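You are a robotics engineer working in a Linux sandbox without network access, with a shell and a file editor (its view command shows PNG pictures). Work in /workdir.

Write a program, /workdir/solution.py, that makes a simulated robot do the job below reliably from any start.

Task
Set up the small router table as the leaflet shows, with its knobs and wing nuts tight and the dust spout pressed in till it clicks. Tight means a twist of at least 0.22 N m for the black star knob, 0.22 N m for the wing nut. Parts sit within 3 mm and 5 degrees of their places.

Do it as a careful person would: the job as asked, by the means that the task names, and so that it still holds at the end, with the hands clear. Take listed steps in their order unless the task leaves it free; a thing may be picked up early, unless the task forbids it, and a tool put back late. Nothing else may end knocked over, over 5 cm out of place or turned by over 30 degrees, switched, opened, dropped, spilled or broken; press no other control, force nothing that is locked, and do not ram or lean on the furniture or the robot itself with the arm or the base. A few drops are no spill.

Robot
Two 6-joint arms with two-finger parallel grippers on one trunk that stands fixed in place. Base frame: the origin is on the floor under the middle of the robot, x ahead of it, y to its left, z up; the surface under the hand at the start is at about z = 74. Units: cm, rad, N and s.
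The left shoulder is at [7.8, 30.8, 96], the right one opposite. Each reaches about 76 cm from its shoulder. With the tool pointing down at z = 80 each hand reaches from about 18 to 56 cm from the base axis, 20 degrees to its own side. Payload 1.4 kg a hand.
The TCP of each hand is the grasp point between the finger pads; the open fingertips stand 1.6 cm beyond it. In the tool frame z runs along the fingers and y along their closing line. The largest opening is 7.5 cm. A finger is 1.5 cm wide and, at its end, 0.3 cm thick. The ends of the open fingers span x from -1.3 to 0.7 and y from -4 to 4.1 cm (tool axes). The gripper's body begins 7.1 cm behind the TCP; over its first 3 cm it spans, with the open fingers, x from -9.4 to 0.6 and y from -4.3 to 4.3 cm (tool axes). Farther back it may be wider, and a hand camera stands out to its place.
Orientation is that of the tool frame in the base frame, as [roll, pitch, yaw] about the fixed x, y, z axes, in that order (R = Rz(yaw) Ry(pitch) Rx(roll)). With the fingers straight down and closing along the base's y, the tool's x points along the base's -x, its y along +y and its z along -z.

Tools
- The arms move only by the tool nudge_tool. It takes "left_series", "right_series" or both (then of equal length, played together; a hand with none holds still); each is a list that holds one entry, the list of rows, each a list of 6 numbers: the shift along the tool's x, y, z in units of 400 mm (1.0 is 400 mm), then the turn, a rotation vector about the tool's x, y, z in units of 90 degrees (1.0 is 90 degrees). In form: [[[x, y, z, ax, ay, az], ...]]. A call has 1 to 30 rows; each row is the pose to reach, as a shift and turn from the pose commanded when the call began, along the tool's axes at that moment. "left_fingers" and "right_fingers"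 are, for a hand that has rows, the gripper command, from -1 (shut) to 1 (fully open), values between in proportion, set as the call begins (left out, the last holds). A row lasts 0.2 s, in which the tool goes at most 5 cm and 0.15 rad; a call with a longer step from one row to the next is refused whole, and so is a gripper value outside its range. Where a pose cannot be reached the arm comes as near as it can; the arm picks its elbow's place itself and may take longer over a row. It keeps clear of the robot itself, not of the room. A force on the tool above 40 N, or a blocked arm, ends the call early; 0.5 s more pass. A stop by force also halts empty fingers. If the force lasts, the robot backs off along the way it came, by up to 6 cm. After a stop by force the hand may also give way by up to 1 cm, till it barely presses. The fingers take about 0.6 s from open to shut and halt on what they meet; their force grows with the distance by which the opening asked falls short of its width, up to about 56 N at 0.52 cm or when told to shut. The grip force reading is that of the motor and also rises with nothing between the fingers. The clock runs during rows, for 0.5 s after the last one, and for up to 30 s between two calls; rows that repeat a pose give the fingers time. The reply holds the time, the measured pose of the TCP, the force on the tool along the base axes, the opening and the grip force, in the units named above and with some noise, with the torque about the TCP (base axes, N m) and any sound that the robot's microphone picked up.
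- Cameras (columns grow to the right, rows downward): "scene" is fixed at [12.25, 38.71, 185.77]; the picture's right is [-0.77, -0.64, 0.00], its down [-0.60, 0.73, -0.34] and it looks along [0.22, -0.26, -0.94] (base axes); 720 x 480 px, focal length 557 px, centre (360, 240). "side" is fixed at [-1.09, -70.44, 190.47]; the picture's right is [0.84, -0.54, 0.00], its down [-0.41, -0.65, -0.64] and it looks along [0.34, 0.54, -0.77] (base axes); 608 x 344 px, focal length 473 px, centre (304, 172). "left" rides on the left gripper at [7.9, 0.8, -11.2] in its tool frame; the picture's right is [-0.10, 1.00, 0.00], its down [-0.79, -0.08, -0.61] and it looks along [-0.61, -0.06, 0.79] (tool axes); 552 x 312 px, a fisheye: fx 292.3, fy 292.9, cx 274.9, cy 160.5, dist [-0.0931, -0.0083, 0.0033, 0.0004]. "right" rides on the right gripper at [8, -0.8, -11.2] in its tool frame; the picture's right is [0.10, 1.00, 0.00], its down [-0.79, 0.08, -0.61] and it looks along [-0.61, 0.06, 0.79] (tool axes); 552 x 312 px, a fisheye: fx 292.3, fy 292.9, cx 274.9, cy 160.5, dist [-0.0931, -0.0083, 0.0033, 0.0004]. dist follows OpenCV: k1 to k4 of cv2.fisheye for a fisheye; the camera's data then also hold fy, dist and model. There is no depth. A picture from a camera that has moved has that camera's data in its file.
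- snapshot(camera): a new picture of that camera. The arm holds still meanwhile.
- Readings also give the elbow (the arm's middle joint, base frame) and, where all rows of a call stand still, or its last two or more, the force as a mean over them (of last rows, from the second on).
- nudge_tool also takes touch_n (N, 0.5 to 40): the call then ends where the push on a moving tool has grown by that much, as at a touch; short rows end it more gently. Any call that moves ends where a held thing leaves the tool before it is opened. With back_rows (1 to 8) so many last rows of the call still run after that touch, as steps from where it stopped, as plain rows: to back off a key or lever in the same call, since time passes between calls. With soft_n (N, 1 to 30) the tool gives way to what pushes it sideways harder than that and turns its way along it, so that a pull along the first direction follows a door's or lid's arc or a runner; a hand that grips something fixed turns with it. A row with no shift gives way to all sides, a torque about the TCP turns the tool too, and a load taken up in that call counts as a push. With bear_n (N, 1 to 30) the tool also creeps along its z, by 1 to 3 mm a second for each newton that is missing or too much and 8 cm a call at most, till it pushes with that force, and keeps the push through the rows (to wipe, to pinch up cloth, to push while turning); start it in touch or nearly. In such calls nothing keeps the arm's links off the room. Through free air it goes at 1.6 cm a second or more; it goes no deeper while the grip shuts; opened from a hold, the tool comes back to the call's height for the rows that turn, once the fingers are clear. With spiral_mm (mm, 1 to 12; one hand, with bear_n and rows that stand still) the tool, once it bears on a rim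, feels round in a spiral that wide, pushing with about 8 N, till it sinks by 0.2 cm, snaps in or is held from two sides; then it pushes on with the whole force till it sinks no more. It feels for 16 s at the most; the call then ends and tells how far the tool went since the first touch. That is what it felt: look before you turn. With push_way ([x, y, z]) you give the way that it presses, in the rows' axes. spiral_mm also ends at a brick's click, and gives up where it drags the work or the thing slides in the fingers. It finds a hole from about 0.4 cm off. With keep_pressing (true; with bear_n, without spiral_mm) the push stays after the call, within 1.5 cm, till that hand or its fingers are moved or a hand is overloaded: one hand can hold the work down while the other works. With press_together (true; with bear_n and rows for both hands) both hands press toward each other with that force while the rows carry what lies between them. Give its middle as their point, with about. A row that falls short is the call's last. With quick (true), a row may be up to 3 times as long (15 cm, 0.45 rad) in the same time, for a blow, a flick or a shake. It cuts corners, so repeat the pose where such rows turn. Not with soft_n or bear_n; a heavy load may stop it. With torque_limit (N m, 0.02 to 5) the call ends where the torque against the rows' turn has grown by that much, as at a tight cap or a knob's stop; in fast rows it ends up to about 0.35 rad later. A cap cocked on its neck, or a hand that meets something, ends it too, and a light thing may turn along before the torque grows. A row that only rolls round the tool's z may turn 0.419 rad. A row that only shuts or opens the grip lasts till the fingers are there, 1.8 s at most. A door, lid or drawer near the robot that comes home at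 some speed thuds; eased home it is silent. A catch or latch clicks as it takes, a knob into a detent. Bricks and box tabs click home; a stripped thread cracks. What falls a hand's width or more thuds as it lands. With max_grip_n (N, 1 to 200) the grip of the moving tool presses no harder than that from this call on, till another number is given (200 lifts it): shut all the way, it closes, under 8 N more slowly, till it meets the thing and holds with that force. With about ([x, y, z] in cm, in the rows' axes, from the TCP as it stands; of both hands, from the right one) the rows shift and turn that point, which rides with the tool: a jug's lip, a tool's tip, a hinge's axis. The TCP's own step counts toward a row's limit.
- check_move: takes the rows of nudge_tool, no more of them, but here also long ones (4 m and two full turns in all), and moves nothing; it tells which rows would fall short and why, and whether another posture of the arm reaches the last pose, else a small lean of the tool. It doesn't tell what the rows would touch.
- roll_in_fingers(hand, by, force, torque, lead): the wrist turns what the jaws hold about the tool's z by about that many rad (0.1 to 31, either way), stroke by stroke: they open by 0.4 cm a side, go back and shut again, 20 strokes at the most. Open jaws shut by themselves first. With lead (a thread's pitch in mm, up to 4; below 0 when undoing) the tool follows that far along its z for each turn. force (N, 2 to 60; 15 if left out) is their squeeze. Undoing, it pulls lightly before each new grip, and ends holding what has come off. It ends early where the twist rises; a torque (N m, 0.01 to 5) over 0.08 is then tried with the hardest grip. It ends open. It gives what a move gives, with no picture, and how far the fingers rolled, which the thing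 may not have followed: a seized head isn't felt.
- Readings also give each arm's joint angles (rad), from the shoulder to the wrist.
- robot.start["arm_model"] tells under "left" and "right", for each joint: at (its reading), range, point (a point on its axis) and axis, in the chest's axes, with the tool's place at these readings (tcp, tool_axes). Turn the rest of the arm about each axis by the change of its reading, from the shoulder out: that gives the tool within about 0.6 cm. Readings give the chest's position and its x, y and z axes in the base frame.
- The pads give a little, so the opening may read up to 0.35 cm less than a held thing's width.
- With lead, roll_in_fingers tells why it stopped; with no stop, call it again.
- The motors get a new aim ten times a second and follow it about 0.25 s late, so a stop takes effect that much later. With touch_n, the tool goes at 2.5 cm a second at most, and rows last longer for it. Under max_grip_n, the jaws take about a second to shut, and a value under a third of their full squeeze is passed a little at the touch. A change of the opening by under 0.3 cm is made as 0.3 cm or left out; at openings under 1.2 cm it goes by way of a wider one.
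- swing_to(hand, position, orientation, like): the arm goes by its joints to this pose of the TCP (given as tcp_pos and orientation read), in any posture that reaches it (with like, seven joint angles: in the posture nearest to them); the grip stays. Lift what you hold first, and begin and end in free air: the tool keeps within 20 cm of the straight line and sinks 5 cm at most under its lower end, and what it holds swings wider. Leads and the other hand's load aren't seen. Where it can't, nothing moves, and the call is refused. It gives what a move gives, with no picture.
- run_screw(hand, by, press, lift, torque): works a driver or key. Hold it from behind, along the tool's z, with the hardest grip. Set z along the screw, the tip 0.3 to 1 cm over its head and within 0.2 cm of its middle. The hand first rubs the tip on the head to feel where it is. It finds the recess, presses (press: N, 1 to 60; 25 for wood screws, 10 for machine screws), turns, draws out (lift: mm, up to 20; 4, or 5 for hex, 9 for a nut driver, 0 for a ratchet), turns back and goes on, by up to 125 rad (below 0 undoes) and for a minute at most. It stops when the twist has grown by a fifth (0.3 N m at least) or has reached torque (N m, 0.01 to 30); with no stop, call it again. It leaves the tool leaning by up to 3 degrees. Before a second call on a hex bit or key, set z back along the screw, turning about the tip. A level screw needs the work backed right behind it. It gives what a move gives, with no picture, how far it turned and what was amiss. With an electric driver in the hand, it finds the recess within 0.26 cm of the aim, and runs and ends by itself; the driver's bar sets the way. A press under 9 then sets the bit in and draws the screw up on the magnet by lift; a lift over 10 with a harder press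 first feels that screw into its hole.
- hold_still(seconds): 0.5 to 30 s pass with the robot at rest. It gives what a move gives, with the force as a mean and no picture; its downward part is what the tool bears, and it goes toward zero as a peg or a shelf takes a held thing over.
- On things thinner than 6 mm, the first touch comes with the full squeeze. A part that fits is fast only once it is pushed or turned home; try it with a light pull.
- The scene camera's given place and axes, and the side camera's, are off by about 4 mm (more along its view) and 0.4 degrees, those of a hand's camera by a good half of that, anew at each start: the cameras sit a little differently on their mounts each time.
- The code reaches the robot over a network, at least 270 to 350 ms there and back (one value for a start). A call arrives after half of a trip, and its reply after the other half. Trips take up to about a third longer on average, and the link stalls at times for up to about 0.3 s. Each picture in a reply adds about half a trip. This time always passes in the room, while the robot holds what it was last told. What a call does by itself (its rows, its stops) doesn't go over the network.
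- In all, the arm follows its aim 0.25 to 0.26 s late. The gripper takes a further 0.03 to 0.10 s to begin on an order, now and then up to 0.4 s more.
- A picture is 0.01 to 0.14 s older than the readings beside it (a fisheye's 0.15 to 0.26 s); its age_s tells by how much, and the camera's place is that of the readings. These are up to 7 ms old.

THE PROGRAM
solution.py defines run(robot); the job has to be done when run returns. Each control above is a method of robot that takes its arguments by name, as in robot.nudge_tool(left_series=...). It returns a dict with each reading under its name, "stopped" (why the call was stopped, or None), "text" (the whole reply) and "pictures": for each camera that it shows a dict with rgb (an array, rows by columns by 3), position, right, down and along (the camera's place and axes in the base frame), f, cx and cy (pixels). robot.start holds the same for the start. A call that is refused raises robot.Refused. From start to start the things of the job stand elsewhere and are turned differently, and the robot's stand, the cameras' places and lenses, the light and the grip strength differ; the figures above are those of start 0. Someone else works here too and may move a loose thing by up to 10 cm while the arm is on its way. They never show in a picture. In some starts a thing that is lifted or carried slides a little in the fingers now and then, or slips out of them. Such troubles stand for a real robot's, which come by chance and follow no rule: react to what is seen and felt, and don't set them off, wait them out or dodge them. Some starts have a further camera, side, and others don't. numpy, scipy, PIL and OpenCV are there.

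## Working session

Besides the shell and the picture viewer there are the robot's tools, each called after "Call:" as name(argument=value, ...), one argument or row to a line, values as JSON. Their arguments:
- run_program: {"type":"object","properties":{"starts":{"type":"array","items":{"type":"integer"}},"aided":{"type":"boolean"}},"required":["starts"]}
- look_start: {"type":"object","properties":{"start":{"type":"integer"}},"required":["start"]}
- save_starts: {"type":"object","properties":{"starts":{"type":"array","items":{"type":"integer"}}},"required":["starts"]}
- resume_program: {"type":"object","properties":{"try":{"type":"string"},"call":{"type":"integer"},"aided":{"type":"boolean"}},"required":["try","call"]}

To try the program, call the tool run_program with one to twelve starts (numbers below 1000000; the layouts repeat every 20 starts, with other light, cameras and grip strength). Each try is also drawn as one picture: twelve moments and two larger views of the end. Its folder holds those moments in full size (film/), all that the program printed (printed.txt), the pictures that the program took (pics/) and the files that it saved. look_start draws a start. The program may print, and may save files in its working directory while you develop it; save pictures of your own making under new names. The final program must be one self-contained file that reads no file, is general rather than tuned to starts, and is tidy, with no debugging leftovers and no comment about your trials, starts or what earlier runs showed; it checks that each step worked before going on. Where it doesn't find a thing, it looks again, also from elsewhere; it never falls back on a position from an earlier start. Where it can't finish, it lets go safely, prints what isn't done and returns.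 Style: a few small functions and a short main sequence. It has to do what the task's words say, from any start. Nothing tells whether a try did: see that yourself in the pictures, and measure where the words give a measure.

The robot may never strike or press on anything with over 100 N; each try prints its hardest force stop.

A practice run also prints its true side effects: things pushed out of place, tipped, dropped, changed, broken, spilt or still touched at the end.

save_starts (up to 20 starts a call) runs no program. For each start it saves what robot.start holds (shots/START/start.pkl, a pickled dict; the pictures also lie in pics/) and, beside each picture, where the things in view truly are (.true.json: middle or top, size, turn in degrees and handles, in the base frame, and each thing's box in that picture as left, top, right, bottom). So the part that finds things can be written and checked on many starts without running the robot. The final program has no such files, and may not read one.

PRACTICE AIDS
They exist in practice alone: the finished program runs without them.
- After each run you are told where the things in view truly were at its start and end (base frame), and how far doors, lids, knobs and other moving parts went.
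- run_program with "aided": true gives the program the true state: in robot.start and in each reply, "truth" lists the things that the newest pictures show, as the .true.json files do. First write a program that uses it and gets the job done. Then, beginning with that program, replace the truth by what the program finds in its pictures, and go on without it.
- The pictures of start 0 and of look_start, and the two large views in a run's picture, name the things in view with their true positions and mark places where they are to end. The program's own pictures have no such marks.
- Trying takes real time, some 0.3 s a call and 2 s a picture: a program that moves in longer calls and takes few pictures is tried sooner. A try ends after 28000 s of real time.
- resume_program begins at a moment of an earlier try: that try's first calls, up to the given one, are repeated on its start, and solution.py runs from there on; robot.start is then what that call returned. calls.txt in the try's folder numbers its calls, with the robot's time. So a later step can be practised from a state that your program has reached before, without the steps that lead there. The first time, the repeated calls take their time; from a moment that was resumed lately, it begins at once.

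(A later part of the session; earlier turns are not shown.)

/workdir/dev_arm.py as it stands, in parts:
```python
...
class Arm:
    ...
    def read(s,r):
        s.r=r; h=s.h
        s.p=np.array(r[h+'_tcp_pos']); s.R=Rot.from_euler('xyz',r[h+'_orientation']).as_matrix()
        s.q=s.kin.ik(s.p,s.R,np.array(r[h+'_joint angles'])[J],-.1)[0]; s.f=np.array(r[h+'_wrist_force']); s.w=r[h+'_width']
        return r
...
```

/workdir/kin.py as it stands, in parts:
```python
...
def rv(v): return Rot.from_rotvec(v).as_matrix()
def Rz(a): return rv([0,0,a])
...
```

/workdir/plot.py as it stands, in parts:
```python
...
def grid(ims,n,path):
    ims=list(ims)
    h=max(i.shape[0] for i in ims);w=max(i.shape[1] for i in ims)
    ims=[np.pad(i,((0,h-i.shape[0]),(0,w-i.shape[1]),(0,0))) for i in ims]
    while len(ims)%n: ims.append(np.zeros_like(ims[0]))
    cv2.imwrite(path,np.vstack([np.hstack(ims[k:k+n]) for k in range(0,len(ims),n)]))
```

View /workdir/view/a.png

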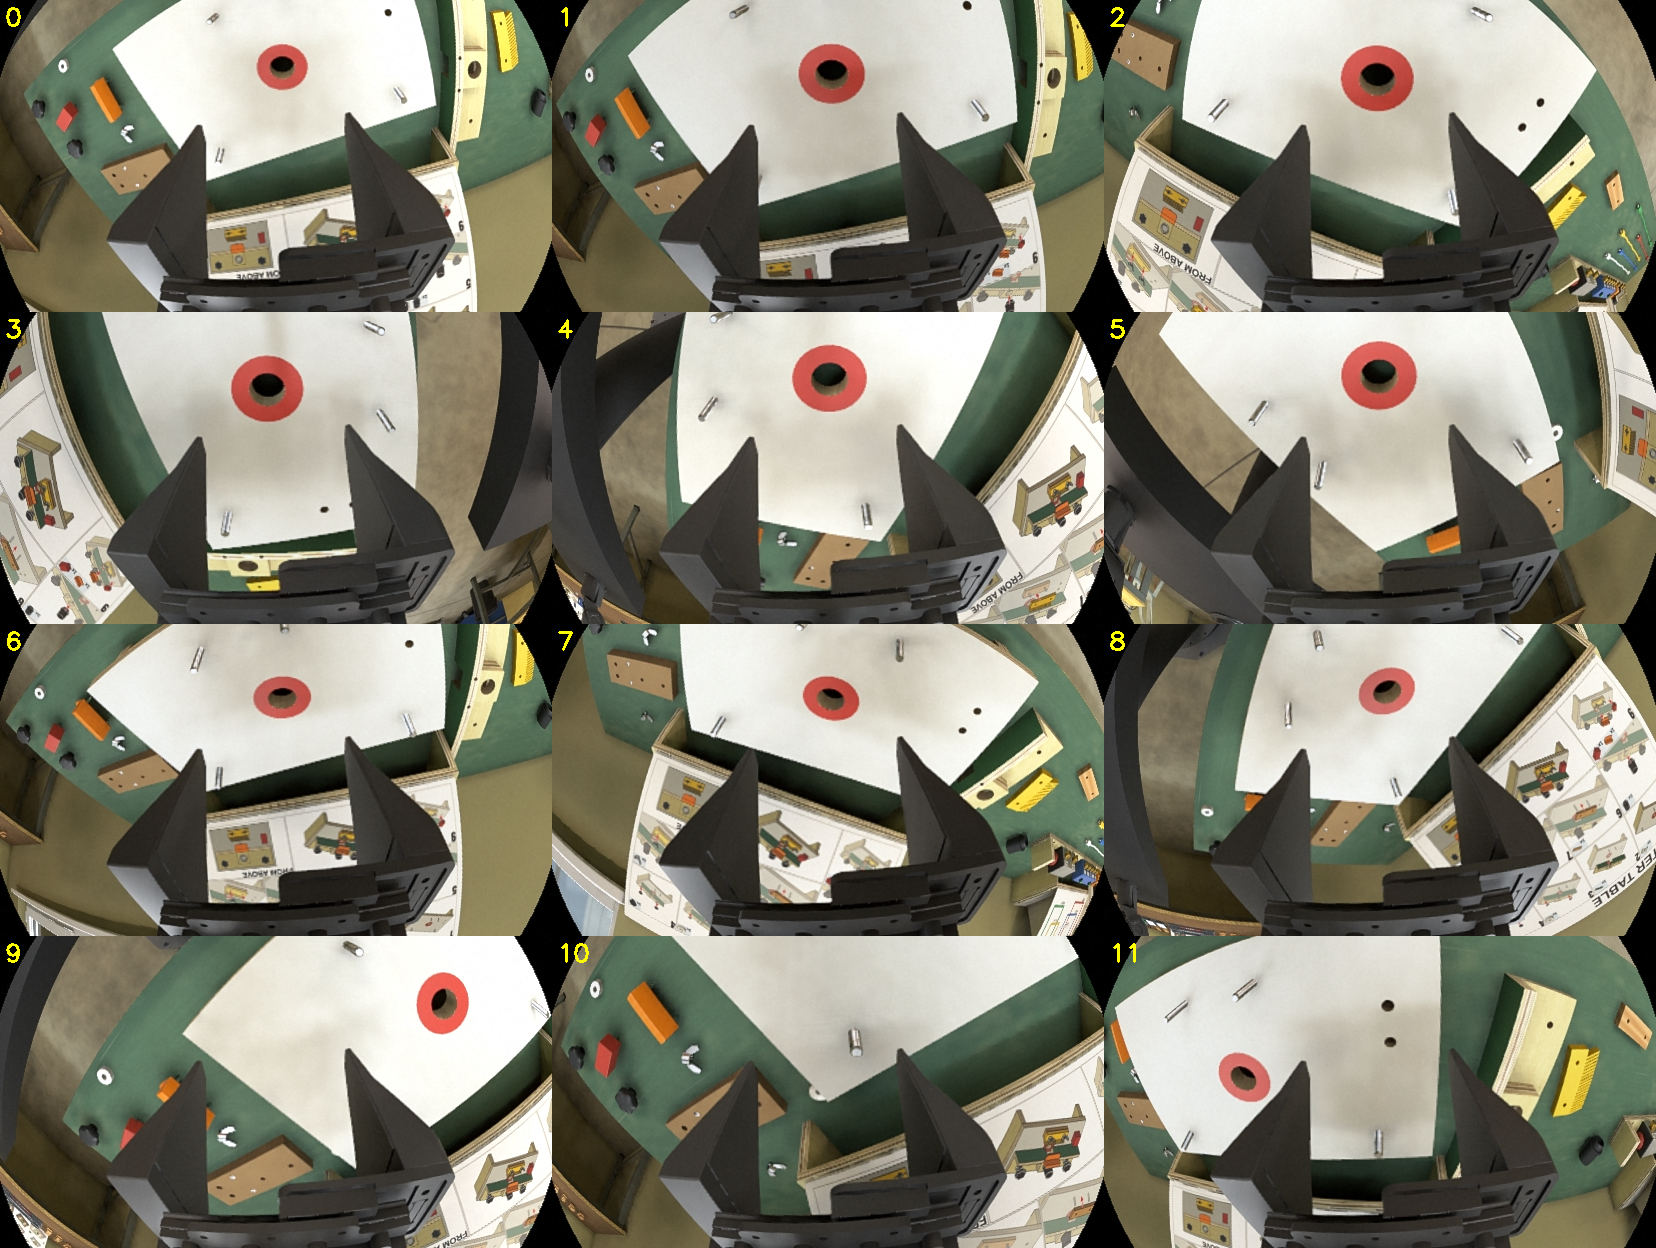

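View /workdir/view/b.png

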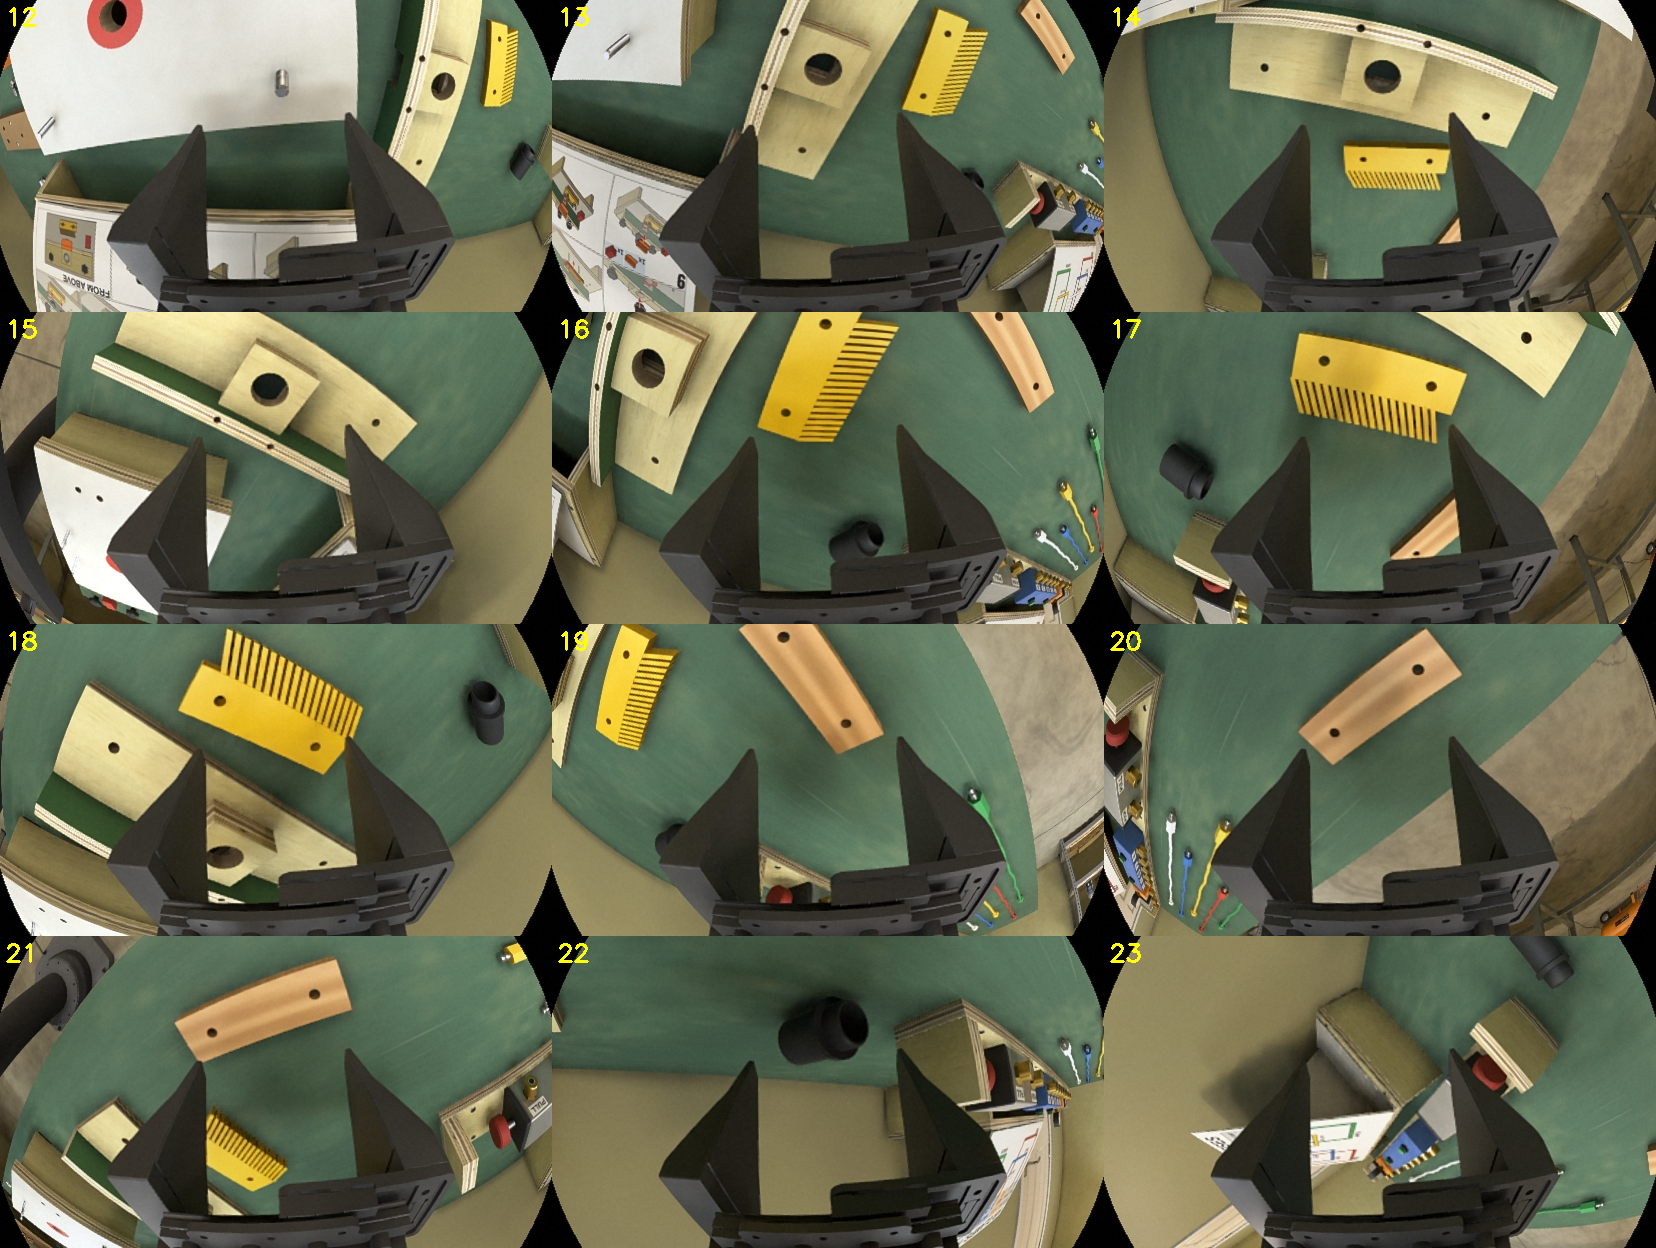

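View /workdir/view/c.png

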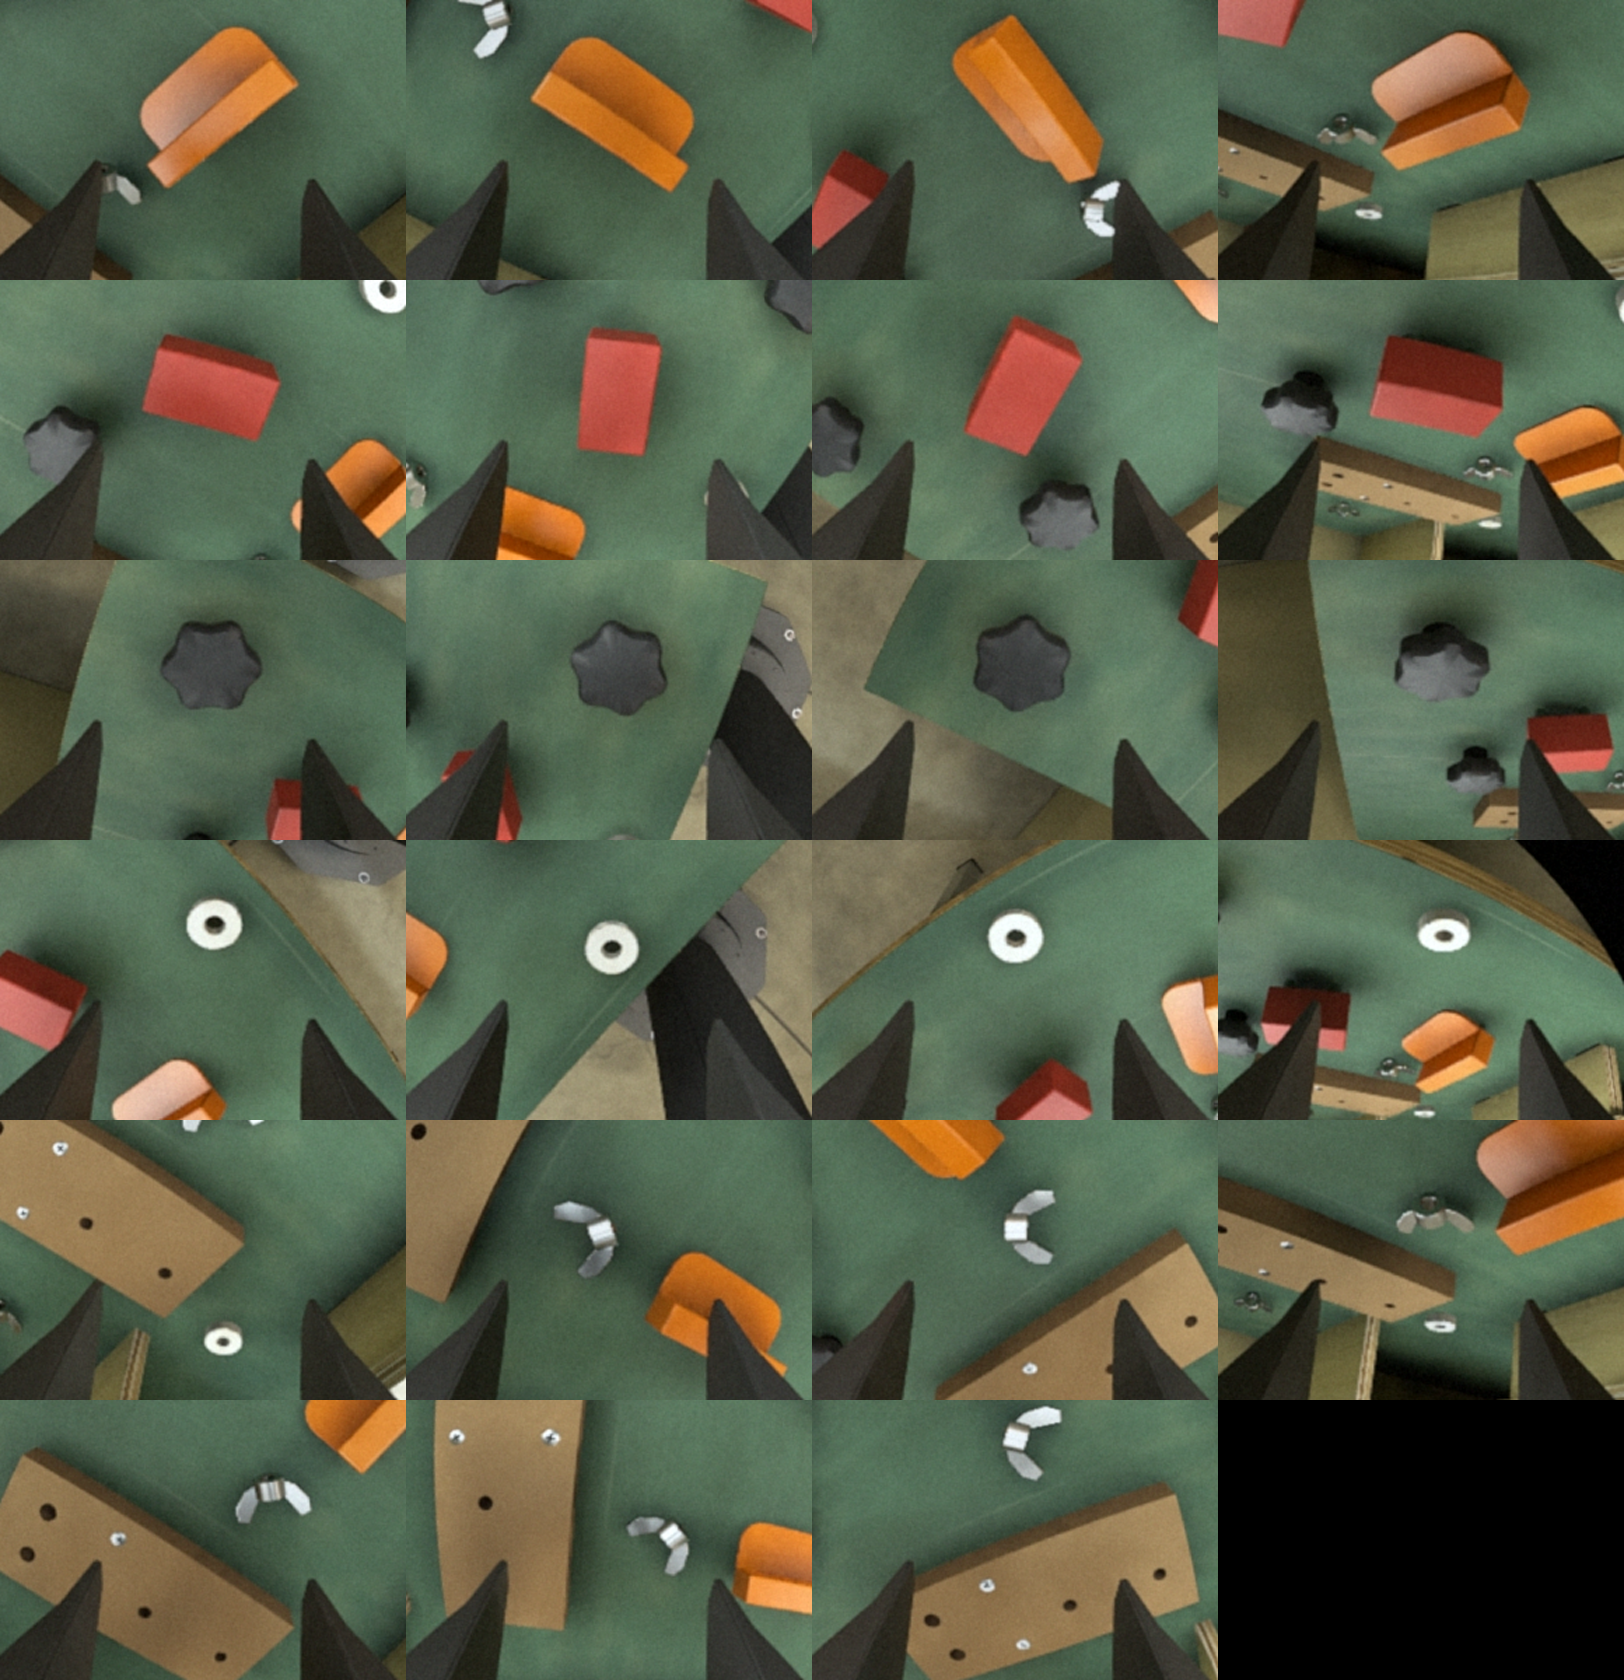

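```bash
cd /workdir
cat > cam.py <<'E'
import cv2
class Cam:
    """A picture with its lens; R's columns are right, down and along in the base frame."""
    def __init__(s,pic):
        s.rgb=pic['rgb']; s.p=np.array(pic['position'],float)
        s.R=Rot.from_matrix(np.array([pic['right'],pic['down'],pic['along']],float).T).as_matrix()
        s.f=np.array([pic['f'],pic.get('fy',pic['f'])]); s.c=np.array([pic['cx'],pic['cy']]); s.k=pic.get('dist')
    def bend(s,a): return a*(1+a**2*(s.k[0]+a**2*(s.k[1]+a**2*(s.k[2]+a**2*s.k[3]))))
    def pixel(s,X):
        v=(X-s.p)@s.R
        if s.k is None: return v[...,:2]/v[...,2:]*s.f+s.c
        r=np.linalg.norm(v[...,:2],axis=-1,keepdims=True)+1e-9
        return v[...,:2]/r*s.bend(np.arctan2(r,v[...,2:]))*s.f+s.c
    def ray(s,uv):
        m=(uv-s.c)/s.f; r=np.linalg.norm(m,axis=-1,keepdims=True)+1e-9
        if s.k is None: a=np.arctan(r)
        else: t=np.linspace(0,1.6,400); a=np.interp(r,s.bend(t),t)
        return np.concatenate([m/r*np.sin(a),np.cos(a)],-1)@s.R.T
    def at_height(s,uv,z):
        d=s.ray(uv); return s.p+d*((z-s.p[2])/d[...,2:])
E
cat > devlib.py <<'E'
import pickle,json,glob
exec(open('/workdir/kin.py').read()); exec(open('/workdir/cam.py').read())
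from plot import *
np.set_printoptions(precision=2,suppress=True,linewidth=170)
def rect(cam,c,yaw,z,W,H,s=30,grid_=True):
    xs=(np.arange(int(W*s))+.5)/s-W/2; ys=H/2-(np.arange(int(H*s))+.5)/s
    X,Y=np.meshgrid(xs,ys); P=np.stack([X,Y,0*X],-1)@Rz(yaw).T+[c[0],c[1],z]
    uv=cam.pixel(P).astype('float32'); im=cv2.remap(cam.rgb[:,:,::-1].copy(),uv[...,0],uv[...,1],cv2.INTER_CUBIC)
    if grid_:
        for x in range(-int(W/2),int(W/2)+1):
            for y in range(-int(H/2),int(H/2)+1):
                cv2.circle(im,(int((x+W/2)*s),int((H/2-y)*s)),2 if x%5==0 and y%5==0 else 1,(255,0,255),-1)
    return im
def things(tr):
    T={}
    for t in (tr['things'] if isinstance(tr,dict) else tr): T.setdefault(t['name'].split()[-1],[]).append(t)
    return T
E
python3 - <<'E'
exec(open('devlib.py').read())
s=pickle.load(open('shots/16/start.pkl','rb')); T=things(json.load(open('shots/16/pics/000_scene.true.json')))
t=T['table'][0]; a=rect(Cam(s['pictures']['scene']),t['centre'],np.radians(t['yaw']),82,36,26,25)
s=pickle.load(open('shots/15/start.pkl','rb')); T=things(json.load(open('shots/15/pics/000_scene.true.json')))
t=T['fence'][0]; b=rect(Cam(s['pictures']['scene']),t['centre'],np.radians(t['yaw']),75,36,14,25)
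cv2.imwrite('view/a.png',np.vstack([a,b]))
E
```

```text
(no output)
```

View /workdir/view/a.png

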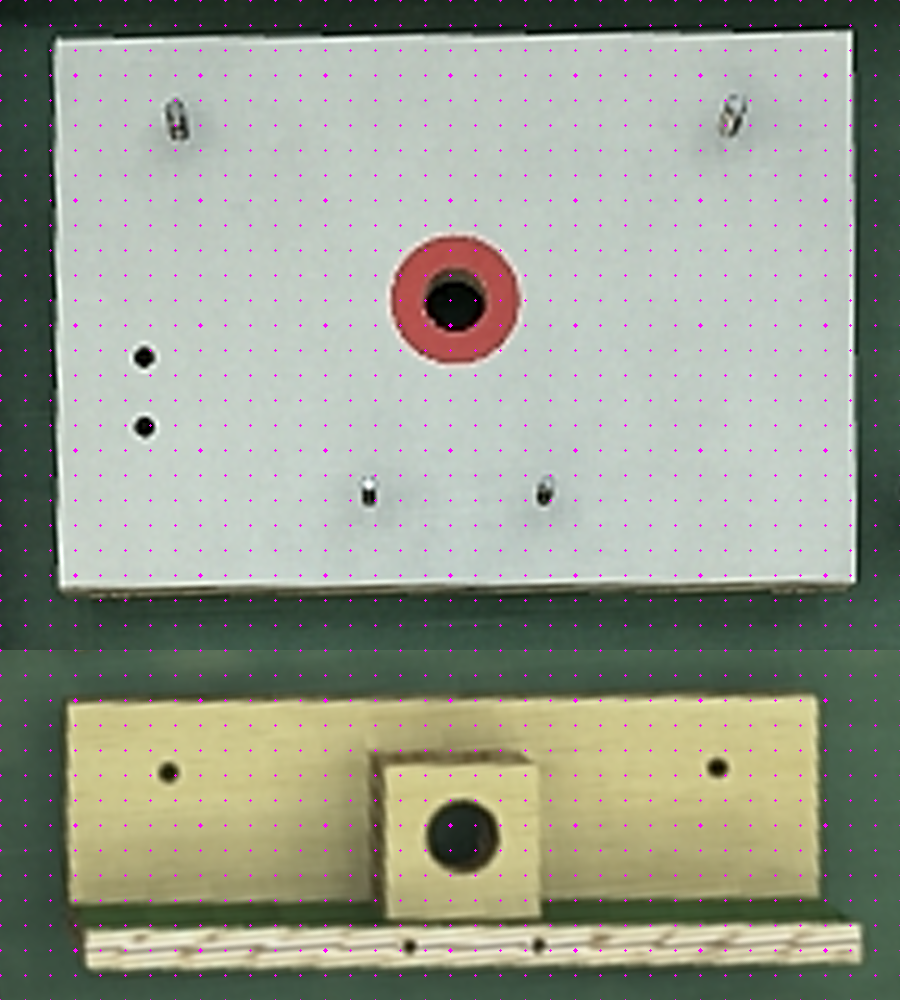

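```bash
cd /workdir; cat > body.py <<'E'
def unit(v): return v/(np.linalg.norm(v,axis=-1,keepdims=True)+1e-12)
def pose(p=(0,0,0),R=np.eye(3)):
    T=np.eye(4); T[:3,:3]=R; T[:3,3]=p; return T
def at(T,X): return np.asarray(X,float)@T[:3,:3].T+T[:3,3]
inv=np.linalg.inv
def ring(r,x=0,y=0,n=24):
    a=np.arange(n)*2*np.pi/n; return np.c_[x+r*np.cos(a),y+r*np.sin(a)]
def oblong(x0,x1,y0,y1): return np.array([[x0,y0],[x1,y0],[x1,y1],[x0,y1]],float)
class Body:
    """Edge samples (place, tangent, the normals of both faces, kind) and convex solids."""
    def __init__(s,step): s.step=step; s.E=np.zeros((0,13)); s.solids=[]
    def edge(s,a,b,n1,n2,kind,T):
        n=max(1,round(np.linalg.norm(b-a)/s.step)); X=a+(b-a)*((np.arange(n)+.5)/n)[:,None]
        v=np.array([unit(b-a),n1,n2])@T[:3,:3].T
        s.E=np.vstack([s.E,np.c_[at(T,X),np.tile(np.r_[v.ravel(),kind],(n,1))]])
    def prism(s,poly,z0,z1,T=np.eye(4),kind=0):
        up=np.array([0,0,1.]); A=np.c_[poly,np.zeros(len(poly))]; B=np.roll(A,-1,0); N=unit(np.cross(B-A,up))
        for a,b,n,m in zip(A,B,N,np.roll(N,1,0)):
            s.edge(a+up*z1,b+up*z1,up,n,kind,T); s.edge(a+up*z0,b+up*z0,-up,n,kind,T)
            s.edge(a+up*z0,a+up*z1,n,m,kind+.5*(n@m>.8),T)
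        P=at(T,np.vstack([A+up*z0,A+up*z1]))
        s.solids.append(np.unique(ConvexHull(P).equations.round(6),axis=0)); return s
    def mark(s,poly,z,T=np.eye(4),kind=1):
        up=np.array([0,0,1.]); A=np.c_[poly,np.full(len(poly),z)]
        for a,b in zip(A,np.roll(A,-1,0)): s.edge(a,b,up,up,kind,T)
        return s
    def hides(s,eye,X,slack=.04):
        """Which of the points X (body frame) lie behind or in the body, seen from eye."""
        out=np.zeros(len(X),bool)
        for H in s.solids:
            d0=H[:,:3]@eye+H[:,3]+slack; dd=(X-eye)@H[:,:3].T; dd[np.abs(dd)<1e-9]=1e-9; t=-d0/dd
            out|=np.where(dd<0,t,0).max(1)<np.where(dd>0,t,1).min(1).clip(None,1)
        return out
    def seen(s,cam,T,others=()):
        eye=at(inv(T),cam.p); E=s.E; v=unit(eye-E[:,:3]); a=(E[:,6:9]*v).sum(1); b=(E[:,9:12]*v).sum(1)
        lo,hi=np.minimum(a,b),np.maximum(a,b)
        E=E[np.where(E[:,12]%1>0,(lo<0)&(hi>0),(hi>.12)&((lo<0)|(lo>.12)))]
        E=E[~s.hides(eye,E[:,:3])]
        for body,To in others: E=E[~body.hides(at(inv(To),cam.p),at(inv(To)@T,E[:,:3]),-.12)]
        uv=cam.pixel(at(T,E[:,:3])); h,w=cam.rgb.shape[:2]
        ok=(uv>3).all(1)&(uv<[w-4,h-4]).all(1); E,uv=E[ok],uv[ok]
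        return E[cam.free[uv[:,1].astype(int),uv[:,0].astype(int)]]
def normals(cam,T,E):
    X=at(T,E[:,:3]); uv=cam.pixel(X); t=cam.pixel(X+.01*E[:,3:6]@T[:3,:3].T)-uv
    return X,uv,unit(t[:,::-1]*[1,-1])
def sample(img,uv): return cv2.remap(img,uv[...,0].astype('f4'),uv[...,1].astype('f4'),cv2.INTER_LINEAR,borderMode=cv2.BORDER_REPLICATE)
def offsets(cam,uv,n,sigma):
    """How far along n the nearest clear edge lies from uv, and how strong it is."""
    t=np.arange(-round(5*sigma)-3,round(5*sigma)+4)*.5
    P=sample(cam.img,uv[:,None]+t[:,None]*n[:,None]); g=np.linalg.norm(P[:,2:]-P[:,:-2],axis=2)
    a,b,c=g[:,:-2],g[:,1:-1],g[:,2:]; t=t[2:-2]
    k=(np.sqrt(b)*((b>=a)&(b>c))*np.exp(-.5*(t/sigma)**2)).argmax(1); i=np.arange(len(k)); a,b,c=a[i,k],b[i,k],c[i,k]
    return t[k]+.25*((a-c)/np.minimum(a-2*b+c,-1e-6)).clip(-1,1),(b/12-.35).clip(0,1)*((b>=a)&(b>c))
def jac(cam,X,uv,n,o):
    G=np.stack([((cam.pixel(X+.01*e)-uv)*n).sum(1)/.01 for e in np.eye(3)],1)
    return np.c_[G,np.cross(X-o,G)]
def moved(T,x): return pose(T[:3,3]+x[:3],rv(x[3:])@T[:3,:3])
def between(T0,T): return np.r_[T[:3,3]-T0[:3,3],Rot.from_matrix(T[:3,:3]@T0[:3,:3].T).as_rotvec()]
def refine(body,cam,T,sd,others=(),T0=None,sigmas=(4,3,2,1.5,1,1)):
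    T0=T if T0 is None else T0; W=np.diag(1/np.square(sd))
    for sigma in sigmas:
        E=body.seen(cam,T,others)
        if len(E)<8: return T,0,W
        X,uv,n=normals(cam,T,E); d,w=offsets(cam,uv,n,sigma); A=jac(cam,X,uv,n,T[:3,3]); x=np.zeros(6); e=between(T0,T)
        for _ in range(4):
            u=w/(1+((d-A@x)/(.5*sigma))**2)**2; H=(A.T*u)@A+W; x=np.linalg.solve(H,A.T@(u*d)-W@e)
        T=moved(T,x)
    return T,(w*(np.abs(d-A@x)<.8)).mean(),H
E
sed -i '1a from scipy.spatial import ConvexHull' kin.py
python3 - <<'E'
s=open('/workdir/cam.py').read()
s=s.replace("s.k=pic.get('dist')\n","s.k=pic.get('dist')\n        s.img=cv2.GaussianBlur(s.rgb.astype('f4'),(0,0),.7); s.free=np.ones(s.rgb.shape[:2],bool)\n")
open('/workdir/cam.py','w').write(s)
s=open('/workdir/devlib.py').read()
s=s.replace("from plot","exec(open('/workdir/body.py').read())\nfrom plot")
s+='''
def overlay(cam,items,s=2,crop=None):
    im=cv2.resize(cam.rgb[:,:,::-1].copy(),None,fx=s,fy=s,interpolation=cv2.INTER_CUBIC)
    for i,(b,T) in enumerate(items):
        E=b.seen(cam,T,[x for k,x in enumerate(items) if k!=i])
        for u in cam.pixel(at(T,E[:,:3])): cv2.circle(im,(int((u[0]+.5)*s*8),int((u[1]+.5)*s*8)),6,[(255,0,255),(255,255,0),(255,0,0),(0,0,255)][i%4],-1,cv2.LINE_AA,3)
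    if crop is not None:
        c,r=crop; u=cam.pixel(np.array(c,float)); im=cv2.getRectSubPix(im,(int(2*r*s),int(2*r*s)),(float(u[0]*s),float(u[1]*s)))
    return im
def rough_mask(cam):
    m=np.zeros(cam.rgb.shape[:2],np.uint8)
    for P in ([[185,112],[215,112],[222,240],[90,312],[95,225]],[[335,103],[362,103],[465,222],[465,312],[335,240]],[[95,232],[465,232],[465,312],[95,312]]): cv2.fillPoly(m,[np.array(P)],1)
    v,u=np.indices(m.shape); cam.free=(m==0)&(np.hypot(u-cam.c[0],v-cam.c[1])<272)
    return cam
'''
open('/workdir/devlib.py','w').write(s)
E
cat > t1.py <<'E'
exec(open('devlib.py').read())
def table(P):
    b=Body(.5).prism(oblong(-16,16,-11,11),-1.2,0)
    b.mark(ring(P['rr'],0,P['ry'],40),0).mark(ring(P['hr'],0,P['ry']),0)
    for y in (P['b1'],P['b2']): b.mark(ring(P['br'],P['bx'],y,12),0)
    for x in (-1,1):
        b.prism(ring(.4,x*P['sx'],P['sy'],12),0,P['sh']); b.prism(ring(.3,x*P['fx'],P['fy'],12),0,P['fh'])
    return b
P=dict(rr=2.55,ry=1,hr=1.25,b1=-1.2,b2=-4,br=.42,bx=-12.5,sx=11,sy=7.8,sh=3.1,fx=3.5,fy=-7,fh=3.2)
def score(body,cam,Ts,E):
    X=np.einsum('mij,nj->mni',Ts[:,:3,:3],E[:,:3])+Ts[:,None,:3,3]; uv=cam.pixel(X)
    n=normals(cam,Ts[0],E)[2]
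    g=np.linalg.norm(sample(cam.soft,uv+2*n)-sample(cam.soft,uv-2*n),axis=2)
    return np.minimum(g,80).mean(1)
if __name__=='__main__':
  out={}
  b=table(P)
  for st in (1,3,7,9):
    _,PP,T=pickle.load(open(f'runs/006_start{st}/log.pkl','rb')); t=things(T)['table'][0]
    T0=pose([*t['centre'][:2],82],Rz(np.radians(t['yaw'])))
    ims=[]
    for i,p in enumerate(PP):
        if p['tag']!='table': continue
        cam=rough_mask(Cam(p['pic'])); cam.soft=cv2.GaussianBlur(cam.img,(0,0),2)
        E=b.seen(cam,T0); E=E[E[:,2]==0]
        rng=np.random.default_rng(0); Tb=T0
        for sc in (1,.5,.25):
            # rotate about the camera
            Ts=np.array([Tb]+[pose(cam.p+rng.normal(size=3)*.5*sc,rv(rng.normal(size=3)*.04*sc))@pose(-cam.p)@Tb for _ in range(600)])
            Tb=Ts[score(b,cam,Ts,E).argmax()]
        Tf,q,H=refine(b,cam,Tb,[2,2,2,.2,.2,.2])
        C=T0@inv(Tf)   # correction of the camera
        tip=at(C,p['p'])-p['p']
        print(st,i,p['h'],f'{q:.2f}','tcp err',tip,'rot',np.degrees(Rot.from_matrix(C[:3,:3]).as_rotvec()),'q',p['q'])
        out[st,i]=(Tf,q,T0,H); ims.append(overlay(cam,[(b,Tf)],1))
    grid(ims,3,f'view/t{st}.png')
  pickle.dump(out,open('tablefits.pkl','wb'))
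E
time python3 t1.py
```

```text
1 0 left 0.63 tcp err [1.99 0.38 0.14] rot [-1.61  3.55 -0.28] q [0.21 0.37 1.35 1.42 1.57 0.  ]
1 1 left 0.59 tcp err [ 1.49  0.07 -0.03] rot [-1.86  2.29 -0.4 ] q [0.21 0.48 1.46 1.2  1.57 0.  ]
1 2 left 0.62 tcp err [1.01 0.46 0.13] rot [-1.96  2.35 -0.66] q [0.11 0.46 1.57 1.11 1.57 0.77]
1 3 left 0.63 tcp err [1.09 0.15 0.47] rot [-1.85  4.17 -0.33] q [0.06 0.31 1.79 1.04 1.57 1.6 ]
1 4 left 0.68 tcp err [1.57 0.09 0.04] rot [-2.13  4.63 -0.37] q [ 0.31  0.46  1.58  1.1   1.57 -0.77]
1 5 left 0.65 tcp err [ 1.21 -0.45 -0.28] rot [-1.79  4.19 -1.15] q [ 0.36  0.32  1.79  1.05  1.57 -1.6 ]
1 6 left 0.58 tcp err [0.8  0.1  0.44] rot [-0.82  0.77 -1.67] q [ 0.21 -0.06  2.05  0.81  1.58  0.  ]
1 7 left 0.69 tcp err [0.79 0.38 0.53] rot [-1.3   0.77 -0.58] q [ 0.13 -0.08  2.08  0.8   1.54  0.62]
1 8 left 0.61 tcp err [1.23 0.24 0.51] rot [-2.07  1.85 -2.11] q [ 0.29 -0.08  2.08  0.8   1.6  -0.62]
1 9 left 0.73 tcp err [ 1.13 -0.13  0.16] rot [-2.41  1.66 -0.63] q [ 0.57  0.49  1.57  1.1   1.57 -0.  ]
1 10 left 0.80 tcp err [-1.42  0.46  1.67] rot [ 0.42 -2.77  0.35] q [ 0.42  1.02  0.67  1.46  1.57 -0.  ]
1 11 left 0.76 tcp err [0.59 0.39 0.14] rot [-1.21 -1.28 -0.39] q [-0.14  0.31  1.83  0.99  1.57 -0.  ]
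1 12 left 0.61 tcp err [ 1.18  0.59 -0.84] rot [-2.59  4.46 -0.73] q [-0.09  0.79  1.1   1.25  1.57  0.01]
1 48 right 0.61 tcp err [1.37 0.51 0.18] rot [-1.84  1.39  1.12] q [ 0.94  0.83  0.77  1.3   1.57 -0.  ]
1 49 right 0.62 tcp err [1.61 0.55 0.59] rot [-1.08  2.5   1.09] q [ 1.    0.72  0.96  1.21  1.59 -1.  ]
1 50 right 0.65 tcp err [ 1.18  0.46 -0.22] rot [-1.49 -0.41  1.13] q [0.89 0.74 0.95 1.19 1.56 1.01]
3 0 left 0.68 tcp err [ 1.56 -0.55  0.46] rot [-0.84 -1.89  0.24] q [ 0.31  0.48  1.18  1.31  1.57 -0.  ]
3 1 left 0.61 tcp err [ 1.15 -0.57  0.  ] rot [-1.25 -2.75 -0.97] q [0.31 0.81 0.92 1.33 1.58 0.  ]
3 2 left 0.62 tcp err [ 0.79 -0.18 -0.29] rot [-1.29 -1.86 -0.55] q [0.23 0.93 0.79 1.41 1.57 0.78]
3 3 left 0.65 tcp err [ 1.16 -0.21  0.3 ] rot [-0.74  0.54 -0.22] q [0.2  0.69 1.2  1.24 1.57 1.64]
3 4 left 0.65 tcp err [ 1.34 -0.57 -0.12] rot [-1.89  0.39 -0.09] q [ 0.4   0.92  0.81  1.41  1.57 -0.79]
3 5 left 0.63 tcp err [ 1.23 -1.04 -0.21] rot [-2.46  0.32 -0.19] q [ 0.43  0.7   1.19  1.25  1.57 -1.63]
3 6 left 0.56 tcp err [ 1.09 -0.37  0.83] rot [-0.96 -3.82 -0.85] q [ 0.31  0.31  1.63  0.85  1.57 -0.  ]
3 7 left 0.61 tcp err [ 1.08 -0.21  0.88] rot [-0.89 -2.9   0.25] q [0.26 0.29 1.66 0.85 1.55 0.65]
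3 8 left 0.65 tcp err [1.57 0.09 2.27] rot [-2.04  1.14 -0.16] q [ 0.37  0.29  1.67  0.83  1.59 -0.65]
3 9 left 0.87 tcp err [ 0.35 -0.24 -0.2 ] rot [-3.24 -2.8  -0.91] q [0.6  1.05 0.6  1.48 1.57 0.  ]
3 10 left 0.65 tcp err [ 0.92  0.3  -0.2 ] rot [-0.38 -4.05 -0.05] q [0.08 0.62 1.37 1.14 1.57 0.  ]
3 46 right 0.58 tcp err [-0.27  0.28  0.75] rot [-0.69  1.08 -3.98] q [ 0.74  0.95  0.65  1.36  1.57 -0.  ]
3 47 right 0.53 tcp err [ 0.   -0.04  0.63] rot [-0.14  0.87 -4.52] q [ 0.79  0.79  0.87  1.23  1.57 -1.01]
3 48 right 0.61 tcp err [0.31 1.11 0.08] rot [-0.72  0.19 -4.43] q [0.68 0.78 0.87 1.23 1.57 1.01]
7 0 left 0.68 tcp err [ 0.33  0.44 -0.6 ] rot [-1.11  2.37  0.94] q [0.13 0.46 1.21 1.3  1.58 0.01]
7 1 left 0.53 tcp err [ 0.98  0.56 -0.44] rot [-1.48  5.48  0.44] q [ 0.13  0.79  0.96  1.31  1.57 -0.  ]
7 2 left 0.48 tcp err [ 0.98  0.27 -0.34] rot [-1.46  5.95  2.17] q [0.05 0.9  0.84 1.39 1.57 0.79]
7 3 left 0.70 tcp err [ 1.29  0.   -0.47] rot [-1.36  8.07  1.13] q [0.02 0.68 1.24 1.23 1.57 1.63]
7 4 left 0.36 tcp err [ 0.48  0.54 -0.11] rot [ 0.61  3.2  -1.84] q [ 0.21  0.9   0.84  1.4   1.57 -0.79]
7 5 left 0.73 tcp err [ 1.35  0.06 -0.99] rot [-0.81  8.02  0.7 ] q [ 0.24  0.68  1.24  1.23  1.57 -1.63]
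7 6 left 0.54 tcp err [ 0.93  0.09 -0.54] rot [-0.59  4.78  0.46] q [ 0.13  0.29  1.64  0.86  1.58 -0.  ]
7 7 left 0.46 tcp err [ 0.63  0.11 -0.44] rot [-1.49  3.73  2.07] q [0.07 0.27 1.7  0.83 1.55 0.64]
7 8 left 0.56 tcp err [ 1.33  0.77 -0.12] rot [-1.16  6.94  0.36] q [ 0.19  0.27  1.69  0.83  1.59 -0.64]
7 9 left 0.59 tcp err [ 0.85  0.6  -0.14] rot [ 1.02  5.88 -0.58] q [0.42 0.85 0.98 1.33 1.57 0.  ]
7 10 left 0.81 tcp err [ 0.53  0.03 -0.37] rot [-1.82  2.44  1.43] q [-0.14  0.7   1.25  1.18  1.57 -0.  ]
7 43 right 0.50 tcp err [ 1.23 -0.4  -0.23] rot [-2.31  2.23 -0.35] q [ 0.82  0.81  0.85  1.07  1.57 -0.  ]
7 44 right 0.52 tcp err [ 1.44 -0.24  0.39] rot [-3.67  4.85 -1.22] q [ 0.87  1.09  0.29  1.39  1.59 -1.  ]
7 45 right 0.48 tcp err [ 0.98 -0.33 -0.7 ] rot [-2.54  1.09 -1.3 ] q [0.78 1.12 0.29 1.42 1.55 1.01]
9 0 left 0.67 tcp err [ 0.3   0.04 -0.23] rot [-0.05  2.    0.09] q [ 0.16  0.44  1.23  1.38  1.57 -0.  ]
9 1 left 0.59 tcp err [1.21 0.24 0.04] rot [-0.42  6.17 -0.14] q [ 0.16  0.72  1.07  1.34  1.57 -0.  ]
9 2 left 0.47 tcp err [ 1.15 -0.02 -0.11] rot [-1.86  4.96  0.19] q [0.07 0.68 1.22 1.24 1.57 0.78]
9 3 left 0.70 tcp err [ 1.51 -0.23 -0.21] rot [-0.6   7.96  0.33] q [0.03 0.51 1.51 1.12 1.57 1.62]
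9 4 left 0.58 tcp err [1.28 0.56 0.02] rot [0.43 7.63 0.06] q [ 0.25  0.68  1.23  1.23  1.57 -0.78]
9 5 left 0.75 tcp err [ 1.27  0.41 -0.87] rot [-0.09  7.82  0.1 ] q [ 0.28  0.51  1.5   1.13  1.57 -1.62]
9 6 left 0.57 tcp err [ 0.68 -0.03 -0.39] rot [ 0.45  4.27 -0.21] q [ 0.16  0.14  1.84  0.82  1.57 -0.  ]
9 7 left 0.54 tcp err [ 0.78 -0.09 -0.19] rot [-0.71  4.85  0.14] q [0.09 0.11 1.87 0.81 1.55 0.63]
9 8 left 0.57 tcp err [ 0.84  0.61 -0.4 ] rot [-0.79  4.77 -0.22] q [ 0.22  0.12  1.87  0.8   1.6  -0.64]
9 9 left 0.65 tcp err [0.74 0.66 0.15] rot [ 0.6   4.77 -0.11] q [ 0.47  0.67  1.28  1.17  1.57 -0.  ]
9 10 left 0.78 tcp err [-0.27  0.51 -0.43] rot [ 0.67  2.84 -0.2 ] q [ 0.36  0.98  0.74  1.24  1.57 -0.  ]
9 11 left 0.76 tcp err [ 0.43 -0.27 -0.1 ] rot [-1.36  2.3   0.4 ] q [-0.14  0.52  1.53  1.08  1.57  0.01]
9 44 right 0.69 tcp err [ 1.42 -0.08 -0.4 ] rot [0.26 3.45 2.06] q [0.87 0.86 0.72 1.22 1.57 0.01]
9 45 right 0.58 tcp err [-0.07  0.12 -0.6 ] rot [-0.91  1.64  0.65] q [ 0.93  0.78  0.9   1.15  1.59 -1.01]
9 46 right 0.61 tcp err [ 0.72  0.19 -0.28] rot [0.09 0.2  1.28] q [0.82 0.77 0.91 1.13 1.55 1.01]
real	0m8.751s
user	0m8.434s
sys	0m0.455s
```

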